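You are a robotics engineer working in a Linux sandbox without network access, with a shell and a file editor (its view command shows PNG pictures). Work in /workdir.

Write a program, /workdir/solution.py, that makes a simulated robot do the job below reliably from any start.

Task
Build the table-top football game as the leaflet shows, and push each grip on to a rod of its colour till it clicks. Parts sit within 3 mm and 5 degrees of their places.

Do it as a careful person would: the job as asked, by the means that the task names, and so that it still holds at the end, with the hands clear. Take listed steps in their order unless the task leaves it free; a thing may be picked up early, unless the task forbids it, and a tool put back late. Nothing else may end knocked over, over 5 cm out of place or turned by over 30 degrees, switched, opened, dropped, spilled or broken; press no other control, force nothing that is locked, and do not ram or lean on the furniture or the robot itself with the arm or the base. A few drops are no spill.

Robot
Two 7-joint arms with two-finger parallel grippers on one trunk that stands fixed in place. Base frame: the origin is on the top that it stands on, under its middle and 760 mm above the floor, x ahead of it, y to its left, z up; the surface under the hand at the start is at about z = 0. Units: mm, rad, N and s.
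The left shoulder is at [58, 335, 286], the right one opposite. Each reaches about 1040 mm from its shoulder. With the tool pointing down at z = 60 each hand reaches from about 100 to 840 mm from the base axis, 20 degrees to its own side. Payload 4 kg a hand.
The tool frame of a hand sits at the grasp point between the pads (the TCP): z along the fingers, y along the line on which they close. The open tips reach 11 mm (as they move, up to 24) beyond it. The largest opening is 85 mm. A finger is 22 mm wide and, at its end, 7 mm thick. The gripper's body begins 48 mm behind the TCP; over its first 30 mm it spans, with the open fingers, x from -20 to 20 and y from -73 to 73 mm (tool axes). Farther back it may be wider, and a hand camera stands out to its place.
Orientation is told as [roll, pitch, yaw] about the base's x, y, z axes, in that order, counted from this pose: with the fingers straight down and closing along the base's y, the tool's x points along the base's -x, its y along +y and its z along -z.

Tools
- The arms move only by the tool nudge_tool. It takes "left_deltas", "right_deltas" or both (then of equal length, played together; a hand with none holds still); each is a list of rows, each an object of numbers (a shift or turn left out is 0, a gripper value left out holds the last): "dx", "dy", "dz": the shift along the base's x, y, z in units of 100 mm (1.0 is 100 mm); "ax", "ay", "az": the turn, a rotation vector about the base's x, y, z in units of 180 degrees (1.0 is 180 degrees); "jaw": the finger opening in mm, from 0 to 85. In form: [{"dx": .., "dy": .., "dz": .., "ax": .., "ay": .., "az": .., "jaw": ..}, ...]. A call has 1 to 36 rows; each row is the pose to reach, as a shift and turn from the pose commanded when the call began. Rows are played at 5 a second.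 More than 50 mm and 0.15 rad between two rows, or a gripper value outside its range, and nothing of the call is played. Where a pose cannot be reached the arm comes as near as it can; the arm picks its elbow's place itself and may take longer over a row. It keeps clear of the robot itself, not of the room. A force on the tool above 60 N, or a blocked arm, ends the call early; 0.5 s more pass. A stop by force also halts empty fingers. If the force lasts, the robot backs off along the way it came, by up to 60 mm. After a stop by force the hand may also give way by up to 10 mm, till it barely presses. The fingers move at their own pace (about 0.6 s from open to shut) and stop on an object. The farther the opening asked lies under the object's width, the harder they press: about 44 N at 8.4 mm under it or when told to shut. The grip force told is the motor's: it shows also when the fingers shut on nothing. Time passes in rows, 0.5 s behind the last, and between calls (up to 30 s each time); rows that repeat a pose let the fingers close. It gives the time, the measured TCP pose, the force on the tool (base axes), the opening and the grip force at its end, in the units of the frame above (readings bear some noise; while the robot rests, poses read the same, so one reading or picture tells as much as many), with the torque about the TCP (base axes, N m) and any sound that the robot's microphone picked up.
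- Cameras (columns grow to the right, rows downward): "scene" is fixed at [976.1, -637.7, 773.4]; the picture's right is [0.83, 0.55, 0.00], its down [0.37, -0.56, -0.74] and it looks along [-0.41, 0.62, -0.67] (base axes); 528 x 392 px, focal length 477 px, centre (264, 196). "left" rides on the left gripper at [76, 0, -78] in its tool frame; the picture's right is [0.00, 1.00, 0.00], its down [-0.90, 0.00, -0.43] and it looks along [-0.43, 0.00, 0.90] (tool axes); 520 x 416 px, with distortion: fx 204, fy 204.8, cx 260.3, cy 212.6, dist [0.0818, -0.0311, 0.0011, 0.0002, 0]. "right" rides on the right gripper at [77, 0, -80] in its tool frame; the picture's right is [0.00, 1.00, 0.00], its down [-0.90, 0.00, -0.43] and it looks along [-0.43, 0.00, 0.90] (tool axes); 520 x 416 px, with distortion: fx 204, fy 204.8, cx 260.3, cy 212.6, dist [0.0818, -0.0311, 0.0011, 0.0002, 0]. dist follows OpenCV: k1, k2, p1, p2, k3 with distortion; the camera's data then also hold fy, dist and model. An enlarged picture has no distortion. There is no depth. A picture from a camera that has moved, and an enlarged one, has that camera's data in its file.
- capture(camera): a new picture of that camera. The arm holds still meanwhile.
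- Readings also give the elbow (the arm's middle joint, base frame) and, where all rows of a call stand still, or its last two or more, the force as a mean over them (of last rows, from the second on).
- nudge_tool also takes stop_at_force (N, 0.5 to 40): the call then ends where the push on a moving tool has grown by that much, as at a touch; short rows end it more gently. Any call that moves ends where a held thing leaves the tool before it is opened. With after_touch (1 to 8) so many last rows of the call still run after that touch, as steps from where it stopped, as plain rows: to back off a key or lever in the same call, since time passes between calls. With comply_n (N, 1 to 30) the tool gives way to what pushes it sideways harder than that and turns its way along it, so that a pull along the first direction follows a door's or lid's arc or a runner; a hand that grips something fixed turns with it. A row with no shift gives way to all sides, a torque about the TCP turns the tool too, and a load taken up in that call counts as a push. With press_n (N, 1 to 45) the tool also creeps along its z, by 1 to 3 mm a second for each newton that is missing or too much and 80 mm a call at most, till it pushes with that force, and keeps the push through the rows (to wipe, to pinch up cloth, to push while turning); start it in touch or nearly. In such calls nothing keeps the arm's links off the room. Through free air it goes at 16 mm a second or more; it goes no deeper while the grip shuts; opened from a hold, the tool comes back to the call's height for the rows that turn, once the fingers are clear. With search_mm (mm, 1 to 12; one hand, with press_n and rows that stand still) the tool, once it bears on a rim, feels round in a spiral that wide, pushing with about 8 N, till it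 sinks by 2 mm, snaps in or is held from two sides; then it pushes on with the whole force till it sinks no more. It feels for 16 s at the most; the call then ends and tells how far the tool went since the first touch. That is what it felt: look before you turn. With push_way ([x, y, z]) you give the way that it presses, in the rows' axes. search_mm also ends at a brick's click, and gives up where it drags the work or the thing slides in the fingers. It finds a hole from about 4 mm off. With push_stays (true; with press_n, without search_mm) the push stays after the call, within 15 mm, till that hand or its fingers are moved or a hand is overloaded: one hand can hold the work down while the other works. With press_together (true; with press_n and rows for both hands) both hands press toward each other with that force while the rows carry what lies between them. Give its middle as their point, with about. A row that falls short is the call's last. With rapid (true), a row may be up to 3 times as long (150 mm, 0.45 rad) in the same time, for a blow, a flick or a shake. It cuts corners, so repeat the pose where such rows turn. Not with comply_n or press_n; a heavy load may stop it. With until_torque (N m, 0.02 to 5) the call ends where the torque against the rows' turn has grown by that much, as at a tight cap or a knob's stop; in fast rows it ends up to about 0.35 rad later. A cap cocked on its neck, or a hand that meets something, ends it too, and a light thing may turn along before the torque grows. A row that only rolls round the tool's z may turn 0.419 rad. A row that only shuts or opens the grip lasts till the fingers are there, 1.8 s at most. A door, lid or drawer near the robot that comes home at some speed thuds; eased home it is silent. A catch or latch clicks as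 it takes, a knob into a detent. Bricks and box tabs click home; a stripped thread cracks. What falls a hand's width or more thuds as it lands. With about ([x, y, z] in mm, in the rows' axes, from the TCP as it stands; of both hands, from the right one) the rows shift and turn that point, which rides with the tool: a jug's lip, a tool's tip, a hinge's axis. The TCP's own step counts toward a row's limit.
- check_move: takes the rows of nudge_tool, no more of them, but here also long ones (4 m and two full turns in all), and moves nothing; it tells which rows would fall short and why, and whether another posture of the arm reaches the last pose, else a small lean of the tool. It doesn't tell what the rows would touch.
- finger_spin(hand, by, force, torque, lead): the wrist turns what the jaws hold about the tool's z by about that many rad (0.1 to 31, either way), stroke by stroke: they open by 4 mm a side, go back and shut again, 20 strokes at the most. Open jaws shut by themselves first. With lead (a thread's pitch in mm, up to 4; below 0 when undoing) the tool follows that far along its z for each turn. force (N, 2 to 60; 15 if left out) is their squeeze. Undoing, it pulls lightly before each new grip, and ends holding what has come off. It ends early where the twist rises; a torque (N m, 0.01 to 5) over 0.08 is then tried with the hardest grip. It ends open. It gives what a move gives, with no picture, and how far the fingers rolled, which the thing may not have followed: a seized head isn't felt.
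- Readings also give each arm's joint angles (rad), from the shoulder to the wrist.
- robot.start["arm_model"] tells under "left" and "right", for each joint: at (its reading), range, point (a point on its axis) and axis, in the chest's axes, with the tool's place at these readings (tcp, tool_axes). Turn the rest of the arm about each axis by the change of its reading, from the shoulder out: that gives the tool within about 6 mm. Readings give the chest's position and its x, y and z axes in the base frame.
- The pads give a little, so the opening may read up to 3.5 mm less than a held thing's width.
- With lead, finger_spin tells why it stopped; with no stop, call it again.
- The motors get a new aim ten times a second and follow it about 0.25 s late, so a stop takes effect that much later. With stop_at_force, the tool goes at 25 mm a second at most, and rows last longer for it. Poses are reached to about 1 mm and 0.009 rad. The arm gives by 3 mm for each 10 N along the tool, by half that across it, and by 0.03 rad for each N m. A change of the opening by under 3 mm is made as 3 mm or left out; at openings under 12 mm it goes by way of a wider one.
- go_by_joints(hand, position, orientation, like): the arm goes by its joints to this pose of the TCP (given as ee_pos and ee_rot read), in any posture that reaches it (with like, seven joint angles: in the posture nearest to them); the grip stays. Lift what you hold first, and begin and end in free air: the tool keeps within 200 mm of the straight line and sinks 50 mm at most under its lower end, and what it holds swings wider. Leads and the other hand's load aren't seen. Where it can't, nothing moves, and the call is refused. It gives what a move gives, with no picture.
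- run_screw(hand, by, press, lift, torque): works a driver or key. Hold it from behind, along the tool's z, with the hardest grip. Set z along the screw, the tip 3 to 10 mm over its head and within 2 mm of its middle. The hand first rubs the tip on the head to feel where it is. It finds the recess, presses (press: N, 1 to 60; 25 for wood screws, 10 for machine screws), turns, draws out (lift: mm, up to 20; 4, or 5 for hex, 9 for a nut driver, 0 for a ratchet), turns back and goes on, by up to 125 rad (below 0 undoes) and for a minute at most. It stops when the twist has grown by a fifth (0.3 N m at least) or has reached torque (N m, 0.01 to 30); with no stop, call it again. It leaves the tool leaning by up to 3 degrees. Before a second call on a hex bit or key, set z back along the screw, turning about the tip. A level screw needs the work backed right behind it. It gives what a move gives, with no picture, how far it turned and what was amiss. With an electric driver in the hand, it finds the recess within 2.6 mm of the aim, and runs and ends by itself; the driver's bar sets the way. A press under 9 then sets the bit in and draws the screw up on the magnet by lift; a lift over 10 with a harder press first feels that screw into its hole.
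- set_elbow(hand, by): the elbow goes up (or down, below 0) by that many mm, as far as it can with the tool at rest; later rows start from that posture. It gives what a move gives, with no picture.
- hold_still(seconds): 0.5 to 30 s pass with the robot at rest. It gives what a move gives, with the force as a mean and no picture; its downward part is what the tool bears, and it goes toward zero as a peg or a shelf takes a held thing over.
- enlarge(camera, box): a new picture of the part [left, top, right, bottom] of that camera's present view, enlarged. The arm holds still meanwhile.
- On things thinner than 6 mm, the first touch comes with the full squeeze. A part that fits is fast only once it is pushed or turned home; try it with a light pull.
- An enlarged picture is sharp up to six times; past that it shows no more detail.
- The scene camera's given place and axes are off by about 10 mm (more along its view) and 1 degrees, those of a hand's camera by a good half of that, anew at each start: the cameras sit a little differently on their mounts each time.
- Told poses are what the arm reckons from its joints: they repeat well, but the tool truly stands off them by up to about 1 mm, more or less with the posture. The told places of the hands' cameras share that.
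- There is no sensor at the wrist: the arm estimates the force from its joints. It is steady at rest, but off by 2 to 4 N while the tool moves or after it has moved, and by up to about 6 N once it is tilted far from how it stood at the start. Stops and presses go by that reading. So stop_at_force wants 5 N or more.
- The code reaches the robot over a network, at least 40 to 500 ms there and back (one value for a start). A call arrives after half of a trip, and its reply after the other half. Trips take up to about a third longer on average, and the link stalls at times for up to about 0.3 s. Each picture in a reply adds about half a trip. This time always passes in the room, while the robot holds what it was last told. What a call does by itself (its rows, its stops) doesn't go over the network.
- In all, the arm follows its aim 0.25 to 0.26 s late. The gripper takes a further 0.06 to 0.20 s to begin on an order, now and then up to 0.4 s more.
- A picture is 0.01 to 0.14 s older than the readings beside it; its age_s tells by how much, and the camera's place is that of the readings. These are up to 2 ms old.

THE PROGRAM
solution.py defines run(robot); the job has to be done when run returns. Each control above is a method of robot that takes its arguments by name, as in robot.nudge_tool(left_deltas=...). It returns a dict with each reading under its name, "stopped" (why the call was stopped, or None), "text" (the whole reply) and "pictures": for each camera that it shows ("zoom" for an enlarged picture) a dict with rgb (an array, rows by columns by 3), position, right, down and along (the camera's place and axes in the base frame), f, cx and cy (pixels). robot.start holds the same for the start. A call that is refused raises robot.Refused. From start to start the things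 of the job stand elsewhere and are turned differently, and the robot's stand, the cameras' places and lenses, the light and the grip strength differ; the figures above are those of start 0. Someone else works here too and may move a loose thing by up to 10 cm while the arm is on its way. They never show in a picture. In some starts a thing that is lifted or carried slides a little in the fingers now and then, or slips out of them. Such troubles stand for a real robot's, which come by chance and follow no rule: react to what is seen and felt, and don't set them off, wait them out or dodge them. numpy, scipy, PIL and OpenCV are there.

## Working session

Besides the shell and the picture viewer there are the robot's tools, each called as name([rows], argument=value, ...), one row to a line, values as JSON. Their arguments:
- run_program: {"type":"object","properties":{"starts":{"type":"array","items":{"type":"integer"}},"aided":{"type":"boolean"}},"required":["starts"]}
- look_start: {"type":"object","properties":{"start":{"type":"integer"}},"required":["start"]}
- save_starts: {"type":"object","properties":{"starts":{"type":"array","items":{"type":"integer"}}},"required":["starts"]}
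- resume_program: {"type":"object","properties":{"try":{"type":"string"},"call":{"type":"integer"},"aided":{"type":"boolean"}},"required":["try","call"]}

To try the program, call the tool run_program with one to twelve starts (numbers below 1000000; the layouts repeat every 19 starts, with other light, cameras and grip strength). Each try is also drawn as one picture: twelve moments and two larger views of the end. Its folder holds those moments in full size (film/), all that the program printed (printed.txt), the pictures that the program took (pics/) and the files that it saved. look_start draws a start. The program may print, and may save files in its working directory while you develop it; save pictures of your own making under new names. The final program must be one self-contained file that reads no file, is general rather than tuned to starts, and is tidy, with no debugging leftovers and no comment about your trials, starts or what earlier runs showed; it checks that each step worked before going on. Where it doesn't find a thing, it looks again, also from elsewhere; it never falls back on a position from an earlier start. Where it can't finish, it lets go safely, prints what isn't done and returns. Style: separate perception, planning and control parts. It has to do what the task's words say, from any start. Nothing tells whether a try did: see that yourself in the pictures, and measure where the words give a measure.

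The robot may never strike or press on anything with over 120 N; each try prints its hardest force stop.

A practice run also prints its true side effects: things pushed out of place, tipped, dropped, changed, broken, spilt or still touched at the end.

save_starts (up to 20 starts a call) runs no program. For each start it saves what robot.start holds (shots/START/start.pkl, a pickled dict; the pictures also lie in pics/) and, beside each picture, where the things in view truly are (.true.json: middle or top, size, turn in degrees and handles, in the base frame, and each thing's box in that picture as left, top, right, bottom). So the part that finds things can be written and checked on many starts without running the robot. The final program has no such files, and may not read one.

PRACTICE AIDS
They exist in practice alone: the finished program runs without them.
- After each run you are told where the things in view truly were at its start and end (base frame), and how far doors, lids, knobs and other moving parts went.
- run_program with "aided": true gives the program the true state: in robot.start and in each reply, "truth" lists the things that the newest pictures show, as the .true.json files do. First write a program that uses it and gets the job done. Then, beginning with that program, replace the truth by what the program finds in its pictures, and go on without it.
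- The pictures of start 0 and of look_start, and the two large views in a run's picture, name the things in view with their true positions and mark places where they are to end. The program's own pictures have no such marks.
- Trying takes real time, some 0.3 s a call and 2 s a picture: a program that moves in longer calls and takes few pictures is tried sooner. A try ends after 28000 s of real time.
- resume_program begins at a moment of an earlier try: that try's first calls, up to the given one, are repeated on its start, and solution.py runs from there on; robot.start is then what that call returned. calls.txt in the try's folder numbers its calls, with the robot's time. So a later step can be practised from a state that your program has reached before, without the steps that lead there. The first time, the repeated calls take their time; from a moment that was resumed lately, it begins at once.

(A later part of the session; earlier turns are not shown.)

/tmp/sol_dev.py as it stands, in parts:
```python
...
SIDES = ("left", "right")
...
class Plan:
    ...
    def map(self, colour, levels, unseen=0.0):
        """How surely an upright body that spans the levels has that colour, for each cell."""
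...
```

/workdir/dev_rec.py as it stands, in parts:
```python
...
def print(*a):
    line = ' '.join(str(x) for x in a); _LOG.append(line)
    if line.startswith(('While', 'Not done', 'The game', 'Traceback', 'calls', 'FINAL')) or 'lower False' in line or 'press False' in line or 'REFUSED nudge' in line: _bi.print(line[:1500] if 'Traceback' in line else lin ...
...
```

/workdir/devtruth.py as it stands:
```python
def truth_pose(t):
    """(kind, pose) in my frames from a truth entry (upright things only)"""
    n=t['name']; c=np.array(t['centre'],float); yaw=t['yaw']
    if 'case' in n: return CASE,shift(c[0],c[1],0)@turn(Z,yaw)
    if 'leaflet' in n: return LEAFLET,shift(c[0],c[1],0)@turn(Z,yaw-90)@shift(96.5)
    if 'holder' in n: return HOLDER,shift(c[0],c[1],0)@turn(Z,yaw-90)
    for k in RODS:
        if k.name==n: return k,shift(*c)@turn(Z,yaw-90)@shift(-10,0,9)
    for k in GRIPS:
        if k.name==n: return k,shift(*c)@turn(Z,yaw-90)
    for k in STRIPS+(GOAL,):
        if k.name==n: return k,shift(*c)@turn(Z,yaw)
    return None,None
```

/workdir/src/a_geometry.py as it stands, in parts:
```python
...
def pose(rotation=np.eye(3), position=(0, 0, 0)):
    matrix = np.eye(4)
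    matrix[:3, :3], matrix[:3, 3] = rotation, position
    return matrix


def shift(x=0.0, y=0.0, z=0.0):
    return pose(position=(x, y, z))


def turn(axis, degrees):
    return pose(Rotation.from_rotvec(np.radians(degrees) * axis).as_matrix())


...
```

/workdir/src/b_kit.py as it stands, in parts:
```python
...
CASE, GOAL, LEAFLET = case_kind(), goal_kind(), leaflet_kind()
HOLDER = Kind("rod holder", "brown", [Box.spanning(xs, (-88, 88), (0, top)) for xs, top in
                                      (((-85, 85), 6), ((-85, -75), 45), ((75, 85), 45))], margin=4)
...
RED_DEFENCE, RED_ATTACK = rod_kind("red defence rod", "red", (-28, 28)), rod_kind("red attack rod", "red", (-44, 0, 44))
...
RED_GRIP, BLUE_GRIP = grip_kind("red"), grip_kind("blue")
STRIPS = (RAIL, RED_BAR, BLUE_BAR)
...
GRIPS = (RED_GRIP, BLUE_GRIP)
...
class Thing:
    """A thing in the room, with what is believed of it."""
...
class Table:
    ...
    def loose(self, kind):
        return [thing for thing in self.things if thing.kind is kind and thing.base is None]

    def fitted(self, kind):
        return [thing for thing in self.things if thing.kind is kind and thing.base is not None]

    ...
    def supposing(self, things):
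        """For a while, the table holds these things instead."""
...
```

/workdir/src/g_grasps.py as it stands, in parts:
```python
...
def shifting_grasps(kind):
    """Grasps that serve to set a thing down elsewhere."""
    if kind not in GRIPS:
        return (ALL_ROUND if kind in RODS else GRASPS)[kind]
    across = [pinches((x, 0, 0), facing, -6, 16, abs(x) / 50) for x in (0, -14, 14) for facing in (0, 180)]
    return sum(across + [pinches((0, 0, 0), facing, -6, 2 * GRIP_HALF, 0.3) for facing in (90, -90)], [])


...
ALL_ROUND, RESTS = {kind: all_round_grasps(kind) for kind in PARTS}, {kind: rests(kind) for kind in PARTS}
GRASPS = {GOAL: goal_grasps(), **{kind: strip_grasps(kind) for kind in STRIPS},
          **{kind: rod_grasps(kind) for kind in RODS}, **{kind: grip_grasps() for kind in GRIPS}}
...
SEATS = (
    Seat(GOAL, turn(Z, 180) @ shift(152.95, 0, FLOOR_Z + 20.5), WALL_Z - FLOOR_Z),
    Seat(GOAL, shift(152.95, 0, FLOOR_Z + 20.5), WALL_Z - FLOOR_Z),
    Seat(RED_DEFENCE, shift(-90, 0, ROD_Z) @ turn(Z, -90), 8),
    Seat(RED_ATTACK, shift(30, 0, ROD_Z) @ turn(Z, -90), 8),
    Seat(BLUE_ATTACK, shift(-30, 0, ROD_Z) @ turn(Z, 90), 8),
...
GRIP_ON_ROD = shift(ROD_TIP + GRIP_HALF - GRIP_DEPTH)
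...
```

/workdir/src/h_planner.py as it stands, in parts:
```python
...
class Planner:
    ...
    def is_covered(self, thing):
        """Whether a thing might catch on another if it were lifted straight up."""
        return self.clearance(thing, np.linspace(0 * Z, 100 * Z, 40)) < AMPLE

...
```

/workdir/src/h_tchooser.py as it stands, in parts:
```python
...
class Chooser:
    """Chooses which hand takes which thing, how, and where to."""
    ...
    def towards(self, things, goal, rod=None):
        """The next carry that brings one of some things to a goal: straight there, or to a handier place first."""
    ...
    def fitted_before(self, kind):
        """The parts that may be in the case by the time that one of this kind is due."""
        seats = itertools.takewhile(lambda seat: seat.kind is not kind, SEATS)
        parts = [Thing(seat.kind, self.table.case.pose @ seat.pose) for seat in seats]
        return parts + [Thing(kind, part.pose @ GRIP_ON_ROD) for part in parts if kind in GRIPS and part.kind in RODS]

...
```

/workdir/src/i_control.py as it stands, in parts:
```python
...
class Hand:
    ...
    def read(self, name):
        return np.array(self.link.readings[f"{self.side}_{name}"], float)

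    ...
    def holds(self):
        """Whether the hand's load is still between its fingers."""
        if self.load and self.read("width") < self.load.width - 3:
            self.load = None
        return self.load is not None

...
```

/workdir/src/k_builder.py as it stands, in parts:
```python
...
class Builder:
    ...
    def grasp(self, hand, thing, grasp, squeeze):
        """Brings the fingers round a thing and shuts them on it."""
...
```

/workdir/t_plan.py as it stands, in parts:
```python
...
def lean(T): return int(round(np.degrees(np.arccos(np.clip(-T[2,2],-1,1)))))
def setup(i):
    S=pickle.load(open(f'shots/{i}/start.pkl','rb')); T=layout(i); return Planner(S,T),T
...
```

```bash
cd /workdir && ls runs/037_start206 runs/037_start206/film && wc -l runs/037_start206/calls.txt && sed -n 290,360p runs/037_start206/calls.txt | cut -c1-220
```

```text
runs/037_start206:
calls.txt
film
film.png
pics
printed.txt
solution.py

runs/037_start206/film:
00_0s.png
01_37s.png
02_97s.png
03_160s.png
04_238s.png
05_369s.png
06_506s.png
07_775s.png
08_901s.png
09_1055s.png
10_1210s.png
11_1284s.png
510 runs/037_start206/calls.txt
290 656.0 s enlarge
291 664.7 s nudge_tool
292 664.9 s enlarge
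293 670.0 s nudge_tool
294 671.1 s nudge_tool
295 673.0 s nudge_tool
296 676.1 s nudge_tool
297 676.3 s enlarge
298 676.8 s enlarge
299 679.0 s nudge_tool
300 679.2 s enlarge
301 681.3 s nudge_tool
302 684.0 s go_by_joints
303 686.5 s go_by_joints
304 689.0 s go_by_joints
305 689.2 s enlarge
306 694.1 s nudge_tool
307 695.6 s nudge_tool
308 695.8 s enlarge
309 696.3 s enlarge
310 698.0 s nudge_tool
311 698.9 s nudge_tool
312 699.8 s nudge_tool
313 700.7 s nudge_tool
314 701.9 s nudge_tool
315 702.8 s nudge_tool
316 703.7 s nudge_tool
317 704.6 s nudge_tool
318 705.6 s nudge_tool
319 706.5 s nudge_tool
320 707.4 s nudge_tool
321 708.4 s nudge_tool
322 709.9 s nudge_tool
323 711.0 s nudge_tool
324 711.2 s enlarge
325 712.5 s nudge_tool
326 713.6 s nudge_tool
327 715.7 s nudge_tool
328 717.2 s nudge_tool
329 719.3 s nudge_tool
330 720.8 s nudge_tool
331 743.2 s nudge_tool
332 745.8 s go_by_joints
333 748.2 s go_by_joints
334 750.6 s go_by_joints
335 755.4 s nudge_tool
336 755.6 s enlarge
337 760.5 s nudge_tool
338 761.8 s nudge_tool
339 762.9 s nudge_tool
340 765.2 s nudge_tool
341 766.5 s nudge_tool
342 770.2 s nudge_tool
343 771.9 s go_by_joints
344 773.5 s go_by_joints
345 775.0 s nudge_tool
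346 775.2 s capture
347 779.4 s go_by_joints
348 781.6 s go_by_joints
349 784.0 s go_by_joints
350 784.2 s enlarge
351 786.8 s go_by_joints
352 787.1 s enlarge
353 791.2 s go_by_joints
354 791.4 s enlarge
355 793.5 s go_by_joints
356 793.7 s enlarge
357 796.3 s go_by_joints
358 796.5 s enlarge
359 799.1 s go_by_joints
360 801.6 s go_by_joints
```

View /workdir/runs/037_start206/film.png

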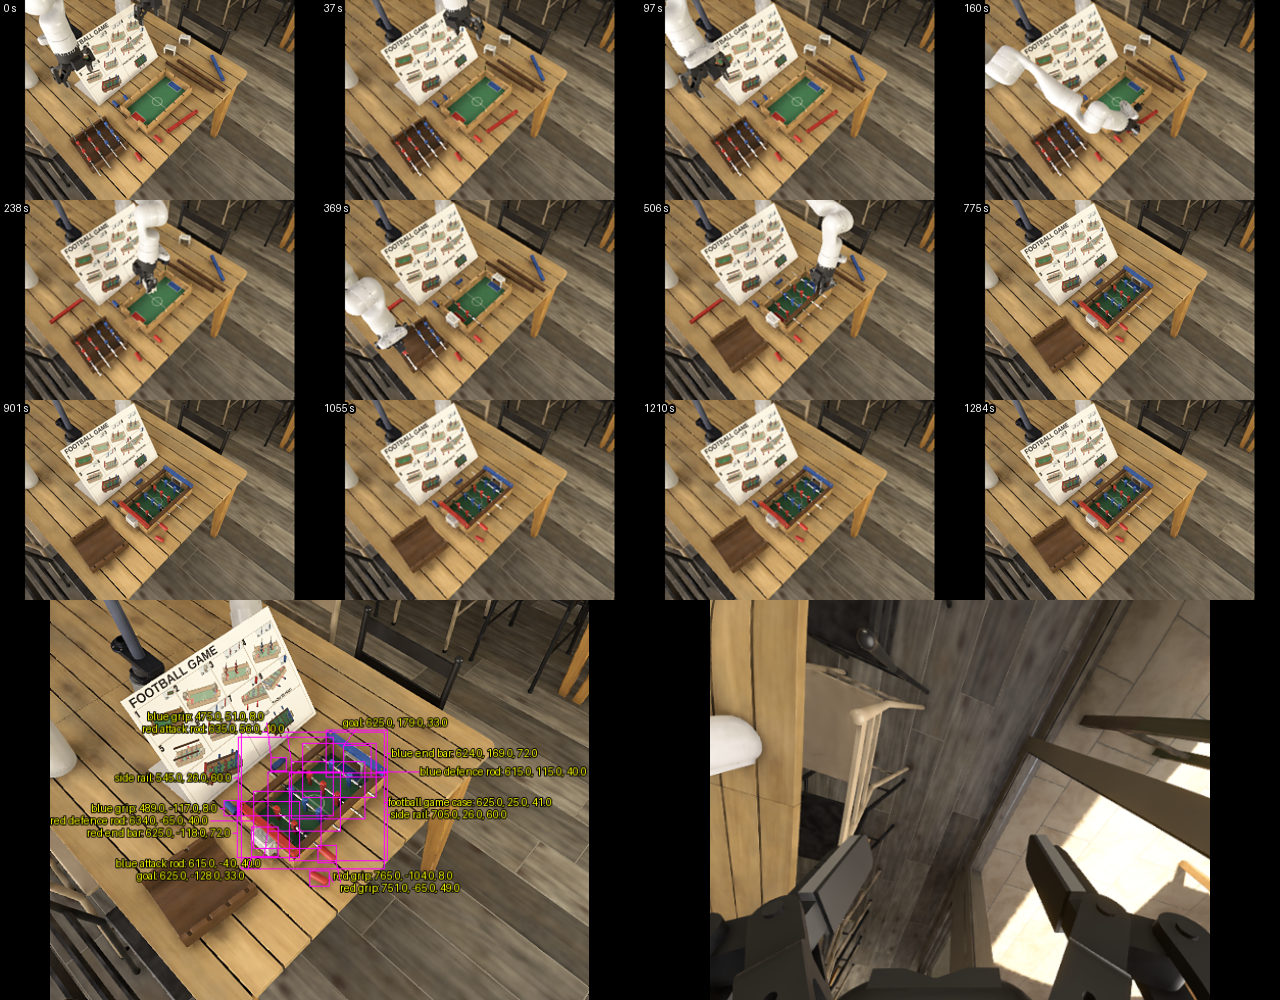

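```bash
cd /workdir && ls runs/037_start206/pics | wc -l && ls runs/037_start206/pics | sed -n '150,260p' | grep png | tr '\n' ' '; cat t_plan.py; grep -n "^def " devlib.py; sed -n '/^def state/,/^def stray_state/p' devlib.py
```

```text
314
286_zoom.png 288_zoom.png 294_zoom.png 296_zoom.png 299_zoom.png 301_zoom.png 306_zoom.png 313_zoom.png 318_zoom.png 320_zoom.png 323_zoom.png 325_zoom.png 331_zoom.png 333_zoom.png 336_zoom.png 341_zoom.png 342_zoom.png 344_zoom.png 349_zoom.png 352_zoom.png 353_zoom.png 369_zoom.png 382_zoom.png 392_scene.png 396_zoom.png 398_zoom.png 400_zoom.png 402_zoom.png 404_zoom.png 410_zoom.png 412_zoom.png 415_zoom.png 420_zoom.png 422_zoom.png 424_zoom.png 426_zoom.png 428_zoom.png 430_zoom.png 434_scene.png 438_zoom.png 440_zoom.png 442_zoom.png 444_zoom.png 446_zoom.png 452_zoom.png 454_zoom.png 456_zoom.png 460_scene.png 464_zoom.png 466_zoom.png 468_zoom.png 470_zoom.png 472_zoom.png 478_zoom.png 480_zoom.png 482_zoom.png exec(open('devlib.py').read())
def layout(i):
    T={}
    for f in glob.glob(f'shots/{i}/pics/*.true.json'):
        for t in json.load(open(f))['things']: T[(t['name'],tuple(t['centre']))]=t
    L=[Thing(*truth_pose(t)) for t in T.values() if truth_pose(t)[0]]
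    rods=[t for t in L if t.kind in RODS]; C=[t for t in L if t.kind is CASE][0]
    if not any(t.kind is HOLDER for t in L): L.append(Thing(HOLDER,shift(*np.mean([r.pose[:2,3] for r in rods],0))@turn(Z,heading(rods[0].pose[:3,0]))))
    if not any(t.kind is LEAFLET for t in L):
        a=-45 if i in(12,13) else 0; L.append(Thing(LEAFLET,shift(*C.pose[:2,3])@turn(Z,a)@shift(-195 if i not in(5,13) else -225)))
    tb=Table(); tb.things=L; tb.case=C; tb.outline=cv2.convexHull(np.vstack([t.points()[:,:2] for t in L]+[[(0,-335),(0,335)]]).astype(np.float32))[:,0]; return tb
def lean(T): return int(round(np.degrees(np.arccos(np.clip(-T[2,2],-1,1)))))
def setup(i):
    S=pickle.load(open(f'shots/{i}/start.pkl','rb')); T=layout(i); return Planner(S,T),T
if __name__=='__main__':
  for i in map(int,sys.argv[1:]):
    P,T=setup(i); Ch=Chooser(P); case=T.case; out=[]; t0=time.time()
    def do(c,base,tag=''):
        out.append(tag+f'{c.side[0]}{lean(c.thing.pose@c.grasp.tool)}'+(f'/{lean(c.goal@c.grasp.tool)}b{lean(base.pose@c.brace.tool)}' if c.brace else '')+(f'+{c.grasp.opening-c.grasp.width:.0f}' if c.grasp.opening-c.grasp.width<13 else '')+(f'!{c.cost:.1f}' if c.cost>2.5 else '')+(f'->{c.goal[:2,3].round()}' if tag else '')); c.thing.pose=c.goal; c.thing.base=base
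    for t in [t for k in STRIPS+GRIPS for t in T.loose(k)]:
        if not Ch.stays_in_reach(t):
            c=Ch.relay([t],Ch.stays_in_reach)
            if c: do(c,None,'EARLY '+t.kind.name+' ')
            else: out.append('[early %s]'%t.kind.name)
    def step(kind,goal,base,rod=None):
        for _ in range(3):
            try: c=Ch.towards(T.loose(kind),goal,rod)
            except Trouble: out.append(f'[{kind.name}]'); t=T.loose(kind)[0]; t.pose=goal; t.base=base; return
            if apart(c.goal,goal)[0]<1:
                ld=Load(c.thing,inverse(c.grasp.tool),c.grasp.width,c.thing.pose); ab=moved((shift(*(rod.pose[:3,0]*RUN_UP)) if rod else np.eye(4))@c.goal@c.grasp.tool,(0,0,hover_height(kind)))
                try: st=P.peek(c.side,ab,round(c.grasp.width),ld); out.append('<%.0f:%.0f>'%(apart(st.tool,ab)[0],P.sight_of_pitch(st.tool,round(c.grasp.width),ld)))
                except Trouble: out.append('<NOPEEK>')
                return do(c,base)
            do(c,None,'RELAY ')
    for seat in SEATS: step(seat.kind,case.pose@seat.pose,case)
    for k in RODS:
        rod=T.fitted(k)[0]; step(RED_GRIP if k.colour=='red' else BLUE_GRIP,rod.pose@GRIP_ON_ROD,rod,rod)
    print(i,' '.join(out),'%.0fs'%(time.time()-t0),flush=True)
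5:def rec(n,s='*'): return pickle.load(open(glob.glob(f'/workdir/runs/{int(n):03d}_start{s}/rec.pkl')[0],'rb'))
6:def unpack(p): return {**p,'rgb':cv2.imdecode(np.frombuffer(p['rgb'],np.uint8),1)}
7:def pic(R,k): return unpack(next(iter(R['log'][k-1][2]['pictures'].values())))
8:def gains_of(R,side):
11:def view_of(R,k,corr=None):
15:def canvas(R,k,s=1): return cv2.resize(pic(R,k)['rgb'][:,:,::-1],None,fx=s,fy=s,interpolation=cv2.INTER_CUBIC)
16:def dots(im,v,pts,col,s=1,r=0):
19:def sheet(ims,cols,name='a'):
25:def terr(kind, p, truth):
31:def stocks(R):
35:def refit(R,f,**k):
37:def overlay(R,call,kind,where,cover=(),s=1.5):
45:def state(a):
56:def why_route(P,side,start,goal,opening,load=None,other=None):
61:def strays(R):
64:def stray_state(n,s,k,base=None):
def state(a):
    """a Builder (present code) in the state that replay.py saved"""
    import os,subprocess,types
    f='v/state_%s.pkl'%a.replace(':','_')
    if not os.path.exists(f): subprocess.run([sys.executable,'replay.py',a])
    S=pickle.load(open(f,'rb')); B=Builder(types.SimpleNamespace(start=S['start'])); T=B.table; B.crew.link.readings={**B.crew.link.readings,**S['readings']}
    T.things=[Thing(KINDS[n],p) for n,p,_ in S['things']]; T.outline=None if S['outline'] is None else S['outline'].reshape(-1,2); T.case=next((t for t in T.things if t.kind is CASE),None)
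    for t,(_,_,b) in zip(T.things,S['things']): t.base=None if b is None else T.things[b]
    for s,h in S['hands'].items():
        H=B.crew.hands[s]; H.tool,H.correction=h['tool'],h['correction']; H.load=h['load'] and Load(T.things[h['load'][0]],*h['load'][1:])
    return B
def why_route(P,side,start,goal,opening,load=None,other=None):
    g0=P.gaps
    def gaps(side,tools,postures,opening,ignore=(),load=None,other=None):
        r=g0(side,tools,postures,opening,ignore,load,other); print('  room',r.round().astype(int)[:60], 'other', P.gaps_to_other(side,np.asarray(tools),postures,other).min() if other else '', 'zmax',np.asarray(tools)[:,2,3].max().round()); return r
    P.gaps=gaps; r=P.route(side,start,goal,opening,load,other); del P.gaps; print('route',r is not None)
def strays(R):
    return {k[1]:([view_of(R,c) for c in m['calls']],KINDS[m['kind']],[Thing(KINDS[n],p) for n,p in m['known']],m['spot'],m) for k,m in R['meta'].items() if isinstance(k,tuple) and k[0]=='stray'}

def stray_state(n,s,k,base=None):
```

```bash
cd /workdir && cat src/h_planner.py
```

```text
# ---- Postures and ways -----------------------------------------------------------------

Station = namedtuple("Station", "tool posture")
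# A thing in the fingers: its pose in the tool's axes, where it lay, and its pose when it was grasped or last slid.
Load = namedtuple("Load", "thing held width origin settled", defaults=[None, None])
STAND_OFF = shift(z=-95)  # from a grasp to the place from which the hand looks at it
RELEASE = 8.0  # how far the fingers open to let a thing go
TIGHT = -1.5  # the room at which the fingers have used up a thing's margin
AMPLE = 4.0  # the clearance with which a thing that is lifted is sure to pass another


def hover_height(kind):
    """How far above its seat a part is brought before it is set down."""
    return 60 if kind is GOAL else 70 if kind in RODS else 45


class Planner:
    """Finds postures, viewpoints and ways that the arms can reach and that touch nothing."""

    def __init__(self, start, table):
        self.arms = {side: Arm(start["arm_model"][side], start) for side in SIDES}
        self.stands = [Thing(STAND, shift(*arm.points[0, :2])) for arm in self.arms.values()]
        self.stands += [Thing(STAND, shift(z=z)) for z in (0, 350, 700)]
        self.table, self.random = table, np.random.default_rng(0)
        self.ceiling = 0.0  # while the table is not known, the hands stay above this height

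    def reach(self, side, groups):
        """For groups of tool poses: a posture for each pose, and a cost that is infinite out of reach."""
        groups = np.asarray(groups)
        arm, (count, size) = self.arms[side], groups.shape[:2]
        costs, postures = np.full(count, np.inf), np.zeros((count, size, 7))
        wrists = groups[..., :3, :3] @ arm.wrist + groups[..., :3, 3]
        near = (np.linalg.norm(wrists - arm.shoulder, axis=-1) < arm.LENGTH).all(1) & (groups[:, 0, 2, 2] < -0.34)
        for rank, swivel in enumerate(arm.SWIVELS if near.any() else ()):
            found, usable = (value.reshape(near.sum(), size, -1) for value in arm.solve(groups[near].reshape(-1, 4, 4), swivel))
            cost = 0.15 * rank + 3 * np.maximum(0.25 - arm.slack(found).min(1), 0)
            cost[~usable.all((1, 2)) | (np.ptp(found, axis=1).max(1) > 1.5)] = np.inf
            better = cost < costs[near]
            rows = np.flatnonzero(near)[better]
            costs[rows], postures[rows] = cost[better], found[better]
        lean = np.degrees(np.arccos(np.clip(-groups[:, 0, 2, 2], -1, 1)))
        return postures, costs + lean / 60 + (lean / 35) ** 2

    def station(self, side, tool):
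        postures, costs = self.reach(side, [[tool]])
        if not np.isfinite(costs[0]):
            raise Trouble(f"the {side} hand cannot reach {tool[:3, 3].round()}")
        return Station(tool, postures[0, 0])

    def gaps(self, side, tools, postures, opening, ignore=(), load=None, other=None):
        """For each pose, the least room that is left round the arm, the hand and its load."""
        tools, (centres, radii) = np.asarray(tools), hand_spheres(opening)
        things = self.table.besides(*ignore, load and load.thing)
        if load is not None:
            points = apply(load.held, np.vstack([box.edge_points(8) for box in load.thing.kind.boxes]))
            centres, radii = np.vstack([points, centres]), np.r_[np.zeros(len(points)), radii]
        hand, (links, link_radii) = spread(tools, centres), self.arms[side].spheres(postures)
        room = np.minimum(room_left(hand, radii, things + self.stands), 20 * room_left(links, link_radii + 2, things))
        room = np.min([room, (hand[..., 2] - radii).min(1) - self.ceiling - 1.2,
                       self.room_beside_table(hand, radii), self.room_beside_table(links, link_radii)], 0)
        return room if other is None else np.minimum(room, self.gaps_to_other(side, tools, postures, other))

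    def room_beside_table(self, centres, radii):
        """For each row of spheres, how far they keep from the space beside the table, where the back of a chair may be."""
        if self.table.outline is None:
            return np.full(len(centres), np.inf)
        return (np.maximum(130 - beyond(self.table.outline, centres[..., :2]), centres[..., 2] - 150) - radii).min(1)

    def gaps_to_other(self, side, tools, postures, other):
        """For each pose, the room that is left to the other arm at its station."""
        def body(arm, poses, bends):
            bulk, (links, radii) = np.vstack([hand_bulk(FULLY_OPEN), (0, 0, -20, 42)]), arm.spheres(bends)
            return np.concatenate([links, spread(poses, bulk[:, :3])], 1), np.r_[radii, bulk[:, 3]]

        own, radii = body(self.arms[side], tools, postures)
        theirs, _ = body(self.arms[opposite(side)], other.tool[None], other.posture[None])
        return (np.linalg.norm(own[:, :, None] - theirs[0], axis=-1) - radii[:, None] - radii).min((1, 2)) - 8

    def swing(self, side, start, goal, other):
        """Hops of the joints that take an empty hand straight between two stations; None unless it has ample room."""
        postures = np.linspace(start.posture, goal.posture, 25)
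        tools = self.arms[side].forward(postures)[2]
        if self.gaps(side, tools, postures, FULLY_OPEN, other=other).min() < 40:
            return None
        for stride in (24, 12, 8, 6, 4):  # the robot would bend a hop that strays far from its chord
            chords = np.column_stack([np.interp(range(25), range(0, 25, stride), column) for column in tools[::stride, :3, 3].T])
            if np.linalg.norm(tools[:, :3, 3] - chords, axis=1).max() < 50:
                break
        return list(map(Station, tools[stride:-1:stride], postures[stride:-1:stride])) + [goal]

    def route(self, side, start, goal, opening, load=None, other=None):
        """Stations along a low way with ample room between two stations, or else the widest narrow one; None if there is none."""
        arm, ends = self.arms[side], np.array([start.tool[:3, 3], goal.tool[:3, 3]])
        first, narrow = arm.solve(start.tool[None], start.posture[2])[0][0], []
        for height, slant in itertools.product((0, 130, 170, 220, 280, 340, 400, 460), (0.0, 0.3)):
            shares = np.array([0, slant, 1 - slant, 1])
            marks = ends[0] + shares[:, None] * (ends[1] - ends[0])
            marks[1:3, 2] = np.maximum(marks[1:3, 2], height)
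            effort = np.maximum(np.linalg.norm(np.diff(marks, axis=0), axis=1) / 14, np.diff(shares) * np.abs(goal.posture - first).max() / 0.06)
            steps = np.concatenate([leg + np.arange(n) / n for leg, n in enumerate(np.ceil(effort).astype(int)) if n] + [[3]])
            blend = first + np.interp(steps, range(4), shares)[:, None] * (goal.posture - first)
            tools = arm.forward(blend)[2]
            tools[:, :3, 3] = np.column_stack([np.interp(steps, range(4), column) for column in marks.T])
            tools[0], tools[-1] = start.tool, goal.tool
            postures = arm.solve(tools, blend[:, 2])[0]
            misses = np.linalg.norm(arm.forward(postures)[2][:, :3, 3] - tools[:, :3, 3], axis=1)
            slack = arm.slack(postures)
            if misses.max() > 3 or slack.min() < min(slack[0], 0) - 0.08 or np.abs(np.diff(postures, axis=0)).max(initial=0) > 0.4:
                continue
            room = self.gaps(side, tools, postures, opening, load=load, other=other)
            wanted = room_wanted(tools, ends, room[[0, -1]])
            if np.all(room >= wanted - 3):
                return list(map(Station, tools, postures))
            if np.all(room >= np.minimum(wanted, 10) - 3):
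                narrow.append(((wanted - room).max(), list(map(Station, tools, postures))))
        return min(narrow, key=lambda entry: entry[0])[1] if narrow else None

    def swing_within(self, side, start, goal, opening, other):
        """For an empty hand: stations to follow, hops across as much of the way as may be, and stations to end with; else None."""
        hops = self.swing(side, start, goal, other)
        if hops:
            return [], hops, []
        way = self.route(side, start, goal, opening, other=other)
        ends = [int(share * (len(way) - 1)) for share in (0, 0.1, 0.2, 0.35)] if way else []
        for first, cut in sorted(itertools.product(ends, ends), key=sum):
            hops = self.swing(side, way[first], way[-1 - cut], other)
            if hops:
                return way[1:first + 1], hops, way[len(way) - cut:]
        return None

    def detour(self, side, start, goal, opening, load, other):
        """Short hops of the joints round all that is in the way, where trees of such hops from both ends meet; None if they do not."""
        arm, ends, random = self.arms[side], np.array([start.posture, goal.posture]), self.random
        tools = arm.forward(ends)[2]
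        places, room = tools[:, :3, 3], self.gaps(side, tools, ends, opening, load=load, other=other)

        def grow(tree, aim):
            branch = min(tree, key=lambda branch: np.linalg.norm(branch[-1] - aim))
            for posture in np.linspace(branch[-1], aim, int(np.abs(aim - branch[-1]).max() / 0.25) + 2)[1:]:
                postures = np.linspace(branch[-1], posture, 10)
                poses = arm.forward(postures)[2]
                if np.any(self.gaps(side, poses, postures, opening, load=load, other=other) < room_wanted(poses, places, room) - 3):
                    break
                branch = branch + [posture]
                tree.append(branch)
            return branch

        trees, aim = ([[start.posture]], [[goal.posture]]), goal.posture
        for attempt in range(400):
            meeting = grow(trees[attempt % 2], aim)[-1]
            if np.allclose(grow(trees[1 - attempt % 2], meeting)[-1], meeting):
                outward, homeward = (min(tree, key=lambda branch: np.linalg.norm(branch[-1] - meeting)) for tree in trees)
                postures = np.array(outward[:-1] + homeward[::-1])
                return list(map(Station, arm.forward(postures)[2], postures))[1:-1] + [goal]
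            aim = np.clip(random.normal(ends[0] + random.random() * (ends[1] - ends[0]), 0.4), arm.low, arm.high)
        return None

    def clearance(self, thing, shifts):
        """How close a thing would come to the parts that it nears on a way out, given by its shifts from where it lies."""
        others = [other for other in self.table.besides(thing) if other.kind not in (CASE, HOLDER)]
        points = np.vstack([box.edge_points(5) for box in boxes_of(others)])
        points = points[thing.kind.hull.placed(thing.pose).distance(points) < np.linalg.norm(shifts, axis=1).max() + 5]
        distances = np.min([box.distance(points - shifts[:, None]) for box in thing.boxes()], 0)
        return distances[distances < distances[0] - 1.5].min(initial=AMPLE)

    def is_covered(self, thing):
        """Whether a thing might catch on another if it were lifted straight up."""
        return self.clearance(thing, np.linspace(0 * Z, 100 * Z, 40)) < AMPLE

    def way_up(self, side, tool, posture, thing, width):
        """Tool poses that lift a thing from a grasp: straight up, or first out from under what covers it; None if it is caught."""
        lift, axis = hover_height(thing.kind) * Z, thing.pose[:3, 0]
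        if not self.is_covered(thing):
            return [moved(tool, lift)]
        load, ways = Load(thing, inverse(tool) @ thing.pose, width), [(self.clearance(thing, np.linspace(0 * Z, 100 * Z, 40)), [])]
        headings = np.vstack([axis, -axis, np.pad(ring(1, 12), ((0, 0), (0, 1)))])
        for distance, rise, way in itertools.product((10, 20, 40, 70, 110), (2 * Z, 0 * Z, 20 * Z), headings):
            shifts = np.linspace(rise, rise + distance * way, 12)
            tools = [moved(tool, offset) for offset in np.vstack([0 * Z, shifts, shifts[-1] + lift])]
            room = self.gaps(side, tools, np.tile(posture, (len(tools), 1)), round(width), load=load)
            if room.min() > min(room[0], 0) - 0.8:
                clearance = self.clearance(thing, np.vstack([np.linspace(0 * Z, rise, 8), shifts, np.linspace(shifts[-1], shifts[-1] + 100 * Z, 40)]))
                ways.append((clearance, tools[1:-1]))
                if clearance == AMPLE:
                    break
        clearance, tools = max(ways, key=lambda way: way[0])
        return tools + [moved(([tool] + tools)[-1], lift)] if clearance > TIGHT else None

    def viewpoint(self, side, target, height, posture, aside=(0, 0), unlike=()):
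        """A station from which the hand's camera sees a point from as nearly above as may be, or from so far aside.

        With other tool poses in unlike, it is one that sees the point quite otherwise than they do."""
        places = [(0, 0, 0)] + list(itertools.product((0.3, 0.55, 0.8, 1.1), range(0, 360, 45), (0.0, 0.5, 1.0)))
        cameras = np.array([shift(*target) @ turn(Z, way) @ shift(-slope * height, 0, height)
                            @ turn(Y, 180 - facing * np.degrees(np.arctan(slope))) for slope, way, facing in places])
        tools = (cameras[:, None] @ [turn(Z, spin) @ inverse(CAMERA_MOUNT) for spin in range(0, 360, 30)]).reshape(-1, 4, 4)

        def sights(poses):
            return spread(np.linalg.inv(poses @ CAMERA_MOUNT), np.array([target]))[:, 0]

        across, down = (sights(tools)[:, :2] / sights(tools)[:, 2:]).T
        tools = tools[(np.abs(across) < 0.6) & (down > -0.5) & (down < 0.1)]
        postures, costs = self.reach(side, tools[:, None])
        astray = np.linalg.norm((tools @ CAMERA_MOUNT if np.any(aside) else tools)[:, :2, 3] - target[:2] - aside, axis=1)
        costs = 0.4 * costs + astray / (70 if np.any(aside) else 150) + 0.3 * np.abs(postures[:, 0] - posture).max(1)
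        if len(unlike):
            turned = np.linalg.norm(tools[:, None, :3, :3] - np.array(unlike)[:, :3, :3], axis=(2, 3))
            shifted = np.linalg.norm(sights(tools)[:, None] - sights(np.array(unlike)), axis=2)
            costs -= (2 * turned + np.minimum(shifted, 250) / 70).min(1)
        else:
            costs += np.linalg.norm(sights(tools)[:, :2], axis=1) / 150
        for index in cheapest(costs):
            if self.gaps(side, tools[index][None], postures[index], FULLY_OPEN)[0] > 25:
                return Station(tools[index], postures[index, 0])
        raise Trouble(f"the {side} hand has no view of {np.round(target)}")

    def sight_of_pitch(self, tool, opening, load):
        """How firmly the lines that a hand's camera would see from a pose fix the pose of the case."""
        camera, points = tool @ CAMERA_MOUNT, apply(self.table.case.pose, CASE.marks)
        boxes = hand_boxes(tool, opening) + boxes_of(self.table.besides(load and load.thing))
        boxes += Thing(load.thing.kind, tool @ load.held).boxes() if load else []
        local, normals = apply(inverse(camera), points), np.cross(Z, CASE.ways)
        shown = (np.abs(local[:, :2]) < local[:, 2:] * (1.1, 0.88)).all(1) & ~blocked(camera[:3, 3], points, boxes, 4)
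        slopes = np.c_[normals[:, :2], np.cross(CASE.marks, normals)[:, 2] / 100] * unit(camera[:3, 3] - points)[:, 2:]
        return np.linalg.eigvalsh(slopes[shown].T @ slopes[shown])[0]

    def peek(self, side, tool, opening, load):
        """A station at or near a pose, turned like it, from which the camera sees the pitch well."""
        steps = (0, -40, 40, -80, 80, -130, 130)
        offsets = corners(steps, steps, (0, 45, 90)) @ self.table.case.pose[:3, :3].T
        tools = np.array([moved(tool, offset) for offset in offsets])
        postures, costs = self.reach(side, np.stack([tools, np.broadcast_to(tool, tools.shape)], 1))
        for index in np.flatnonzero(np.isfinite(costs)):
            sight = self.sight_of_pitch(tools[index], opening, load)
            costs[index] += np.linalg.norm(offsets[index]) / 100 + 6 / (sight + 0.3)
        for index in cheapest(costs):
            if self.gaps(side, tools[index][None], postures[index, :1], opening, load=load)[0] > (15 if index else TIGHT):
                return Station(tools[index], postures[index, 0])
        raise Trouble(f"the {side} hand has no view of the pitch")

    def room_at(self, side, tools, postures, opening, ignore=()):
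        """The least room that the hand has on straight ways from the first of the poses to each of the others."""
        room = self.gaps(side, tools[:1], postures[:1], opening, ignore)[0]
        if room < TIGHT:
            return room
        ways = list(itertools.product(range(1, len(tools)), (0.06, 0.15, 0.3, 0.6, 1.0)))
        path = [between(tools[0], tools[end], share) for end, share in ways]
        bends = np.array([postures[0] + (postures[end] - postures[0]) * share for end, share in ways])
        return min(room, self.gaps(side, path, bends, opening, ignore).min())

    def rest(self, side):
        """Where an idle hand waits."""
        way = 70 if side == "left" else -70
        return self.station(side, shift(*self.arms[side].shoulder[:2], 380) @ turn(Z, way) @ shift(460) @ turn(Z, 180 - 1.3 * way) @ TOOL_DOWN)


def opposite(side):
    return SIDES[1 - SIDES.index(side)]


def cheapest(costs):
    return np.argsort(costs)[:np.isfinite(costs).sum()]


def room_wanted(tools, ends, room_at_ends):
    """The room that a way should leave at each of its poses: ample, but near its ends no more than there is."""
    gone = np.linalg.norm(tools[:, None, :3, 3] - ends, axis=2)
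    return np.minimum((np.minimum(room_at_ends, 10) + 0.3 * np.maximum(gone - 15, 0)).min(1), 22)


def room_left(centres, radii, things):
    """For each row of spheres, how far the nearest one stays outside the margins of the things."""
    room, radii = np.full(centres.shape[:2], 60.0), np.broadcast_to(radii, centres.shape[:2])
    for thing in things:
        near = thing.kind.hull.placed(thing.pose).distance(centres) - radii < 40
        for box in thing.boxes() if near.any() else ():
            room[near] = np.minimum(room[near], box.distance(centres[near]) - radii[near] - thing.kind.margin)
    return room.min(1)
```

View /workdir/runs/037_start206/pics/382_zoom.png

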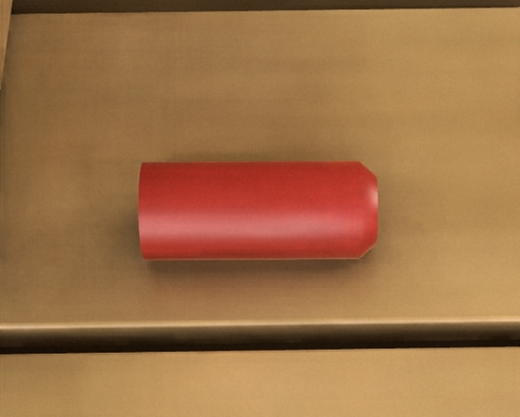

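```bash
cd /workdir && cat runs/037_start206/pics/382_zoom.json | tr -d ' \n' | cut -c1-600; echo; cat > t_206.py <<'EOF'
exec(open('t_plan.py').read().split("if __name__")[0])
def built(i,grips):
    P,T=setup(i); case=T.case
    T.things=[t for t in T.things if t.kind in (CASE,LEAFLET,HOLDER)]
    T.things+=[Thing(s.kind,case.pose@s.pose,case) for s in SEATS]
    return P,T
P,T=built(16,[]); Ch=Chooser(P)
rd=T.fitted(RED_DEFENCE)[0]; T.things.append(Thing(RED_GRIP,rd.pose@GRIP_ON_ROD,rd))
print(T.loose(LEAFLET)[0].pose[:3,3])
ra=T.fitted(RED_ATTACK)[0]
for x,y,a in ((759,-109,89),(759,-109,-91),(765,-104,103),(765,-104,-77)):
    g=Thing(RED_GRIP,shift(x,y,8)@turn(Z,a)); T.things.append(g)
    print(x,y,a,'covered',P.is_covered(g))
    for name,G in (('fit',GRASPS[RED_GRIP]),('shift',shifting_grasps(RED_GRIP)),('all',ALL_ROUND[RED_GRIP])):
        for side in SIDES:
            H=sorted([h for h,_ in Ch.holds(side,g,G)],key=lambda h:h.cost)
            print('  ',name,side,len(H),[(round(h.cost,1),lean(g.pose@h.tool),h.width,h.opening-h.width) for h in H[:5]])
    try:
        c=Ch.towards([g],ra.pose@GRIP_ON_ROD,ra); print('  ->',c.side,c.cost,c.goal[:3,3].round(),lean(g.pose@c.grasp.tool),c.grasp.width,c.grasp.opening,(g.pose@c.grasp.tool).round(2))
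    except Trouble as e: print('  ->',e)
    T.things.remove(g)
EOF
export OMP_NUM_THREADS=1; head -4 devlib.py; time python3 t_206.py
```

```text
{"position":[757.5,-228.8,191.6],"right":[0.9999,-0.0101,-0.0036],"down":[-0.0106,-0.8687,-0.4952],"along":[0.002,0.4951,-0.8688],"f":1223.8,"cx":294.3,"cy":316.2,"age_s":0.035}

import glob,pickle,time,json,sys
for f in sorted(glob.glob('/workdir/src/[a-z]_*.py')): exec(compile(open(f).read(),f,'exec'))
exec(open('/workdir/devtruth.py').read())
np.set_printoptions(precision=2,suppress=True,linewidth=220)
[431.44  32.37   0.  ]
759 -109 89 covered False
   fit left 0 []
   fit right 4 [(np.float64(1.7), 24, 16, 6), (np.float64(1.7), 35, 16, 6), (np.float64(2.0), 35, 16, 6), (np.float64(2.9), 35, 16, 9)]
   shift left 0 []
   shift right 12 [(np.float64(1.6), 24, 16, 6), (np.float64(1.6), 24, 16, 6), (np.float64(1.7), 35, 16, 6), (np.float64(1.7), 35, 16, 6), (np.float64(1.9), 45, 16, 14)]
   all left 0 []
   all right 2 [(np.float64(2.5), 18, 16, 9), (np.float64(2.5), 18, 16, 9)]
  -> right 2.7176428256304583 [ 425. -250.    8.] 24 16 22 [[  -0.02   -1.      0.01  758.66]
 [  -0.91    0.02    0.41 -128.2 ]
 [  -0.41    0.     -0.91   30.34]
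 [   0.      0.      0.      1.  ]]
759 -109 -91 covered False
   fit left 0 []
   fit right 11 [(np.float64(1.4), 24, 16, 6), (np.float64(1.7), 24, 16, 6), (np.float64(1.7), 35, 16, 6), (np.float64(1.9), 45, 16, 14), (np.float64(2.0), 35, 16, 6)]
   shift left 0 []
   shift right 12 [(np.float64(1.6), 24, 16, 6), (np.float64(1.6), 24, 16, 6), (np.float64(1.7), 35, 16, 6), (np.float64(1.7), 35, 16, 6), (np.float64(1.9), 45, 16, 14)]
   all left 0 []
   all right 2 [(np.float64(2.5), 18, 16, 9), (np.float64(2.5), 18, 16, 9)]
  -> right 2.717642825630461 [ 425. -250.    8.] 24 16 22 [[  -0.02   -1.      0.01  758.66]
 [  -0.91    0.02    0.41 -128.2 ]
 [  -0.41    0.     -0.91   30.34]
 [   0.      0.      0.      1.  ]]
765 -104 103 covered False
   fit left 0 []
   fit right 0 []
   shift left 0 []
   shift right 0 []
   all left 0 []
   all right 0 []
  -> no hand can get the red grip from where it lies
765 -104 -77 covered False
   fit left 0 []
   fit right 0 []
   shift left 0 []
   shift right 0 []
   all left 0 []
   all right 0 []
  -> no hand can get the red grip from where it lies
real	0m56.539s
user	0m56.083s
sys	0m0.241s
```

```bash
cd /workdir && export OMP_NUM_THREADS=1; sed -i 's/((759,-109,89),(759,-109,-91),(765,-104,103),(765,-104,-77))/((759,-109,-1),(765,-104,13))/' t_206.py && time python3 t_206.py; cat devtruth.py
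```

```text
[431.44  32.37   0.  ]
759 -109 -1 covered False
   fit left 0 []
   fit right 0 []
   shift left 0 []
   shift right 1 [(np.float64(2.6), 55, 40.0, 14.0)]
   all left 0 []
   all right 2 [(np.float64(2.9), 45, 40.0, 14.0), (np.float64(2.9), 45, 40.0, 14.0)]
  -> right 7.1516562820819 [ 325. -275.    8.] 55 40.0 54.0 [[   0.01    1.      0.01  758.67]
 [   0.57   -0.02    0.82 -128.03]
 [   0.82    0.     -0.57   28.65]
 [   0.      0.      0.      1.  ]]
765 -104 13 covered False
   fit left 0 []
   fit right 0 []
   shift left 0 []
   shift right 0 []
   all left 0 []
   all right 0 []
  -> no hand can get the red grip from where it lies
def truth_pose(t):
    """(kind, pose) in my frames from a truth entry (upright things only)"""
    n=t['name']; c=np.array(t['centre'],float); yaw=t['yaw']
    if 'case' in n: return CASE,shift(c[0],c[1],0)@turn(Z,yaw)
    if 'leaflet' in n: return LEAFLET,shift(c[0],c[1],0)@turn(Z,yaw-90)@shift(96.5)
    if 'holder' in n: return HOLDER,shift(c[0],c[1],0)@turn(Z,yaw-90)
    for k in RODS:
        if k.name==n: return k,shift(*c)@turn(Z,yaw-90)@shift(-10,0,9)
    for k in GRIPS:
        if k.name==n: return k,shift(*c)@turn(Z,yaw-90)
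    for k in STRIPS+(GOAL,):
        if k.name==n: return k,shift(*c)@turn(Z,yaw)
    return None,None
real	0m24.648s
user	0m24.537s
sys	0m0.104s
```

```bash
cd /workdir && export OMP_NUM_THREADS=1; cat > t_reach.py <<'EOF'
exec(open('t_plan.py').read().split("if __name__")[0])
for i in map(int,sys.argv[1:]):
    P,T=setup(i); Ch=Chooser(P); out=[]
    for t in [t for k in STRIPS+GRIPS for t in T.loose(k)]:
        fixtures=[o for o in T.things if o.kind in (CASE,LEAFLET,HOLDER)]
        with T.supposing(fixtures+Ch.fitted_before(t.kind)):
            H=sorted([g for side in SIDES for g,_ in Ch.holds(side,t,shifting_grasps(t.kind))],key=lambda g:g.cost)
        n=sum(g.cost<2.8 for g in H)
        if n<12 or H[0].cost>1.2: out.append('%s n%d %s'%(t.kind.name,n,' '.join('%.1f%s'%(g.cost,'L' if g.width>30 else '') for g in H[:4])))
    print(i,' | '.join(out),flush=True)
EOF
(python3 t_reach.py 0 2 4 6 8 10 12 14 16 18 > /tmp/a.txt &  python3 t_reach.py 1 3 5 7 9 11 13 15 17 > /tmp/b.txt; wait); cat /tmp/a.txt /tmp/b.txt | sort -n
```

```text
0 blue grip n8 0.5 0.5 2.0 2.2
1 red grip n0 2.8 3.0 3.0 3.0
2 blue grip n0 
3 red grip n0 
4 red end bar n10 1.3 1.4 1.4 1.5 | blue end bar n4 1.4 1.7 2.1 2.2 | red grip n0 3.0 3.0 3.1 3.1 | blue grip n8 0.5 0.5 0.6 0.8 | blue grip n0 
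5 blue grip n0 3.4L 3.4L 3.4L 3.5L
6 side rail n11 1.1 1.5 1.5 1.8 | red grip n0 3.3 3.3 | blue grip n6 0.2 0.3 0.3 0.4
7 red grip n0  | blue grip n10 0.9L 1.2 1.2L 1.2L
8 
9 red grip n7 1.2L 1.3L 1.4L 1.4L
10 red grip n8 0.5 0.5 0.5 0.5 | blue grip n6 1.4L 1.4L 1.4L 1.5L
11 red grip n1 2.7L
12 blue end bar n9 1.0 1.1 1.3 1.5 | red grip n0 3.1 3.1 3.3 3.3
13 red grip n2 2.6L 2.6L 4.4L 4.4L | blue grip n0 3.5L 3.5L 3.6L 3.7L | blue grip n1 2.1 4.3L 4.3L 4.5L
14 red grip n0 5.8L | blue grip n0 
15 side rail n0 3.2 3.3 3.4 3.5 | blue end bar n4 1.9 2.3 2.7 2.8 | blue grip n9 0.5 0.7 0.7 0.7
16 red end bar n1 2.8 3.0 3.0 3.7 | red grip n1 2.6L | blue grip n0 3.1 3.1 3.1 3.1
17 red grip n0 5.5L
18 blue grip n0 3.0 3.1 3.1 3.2
```

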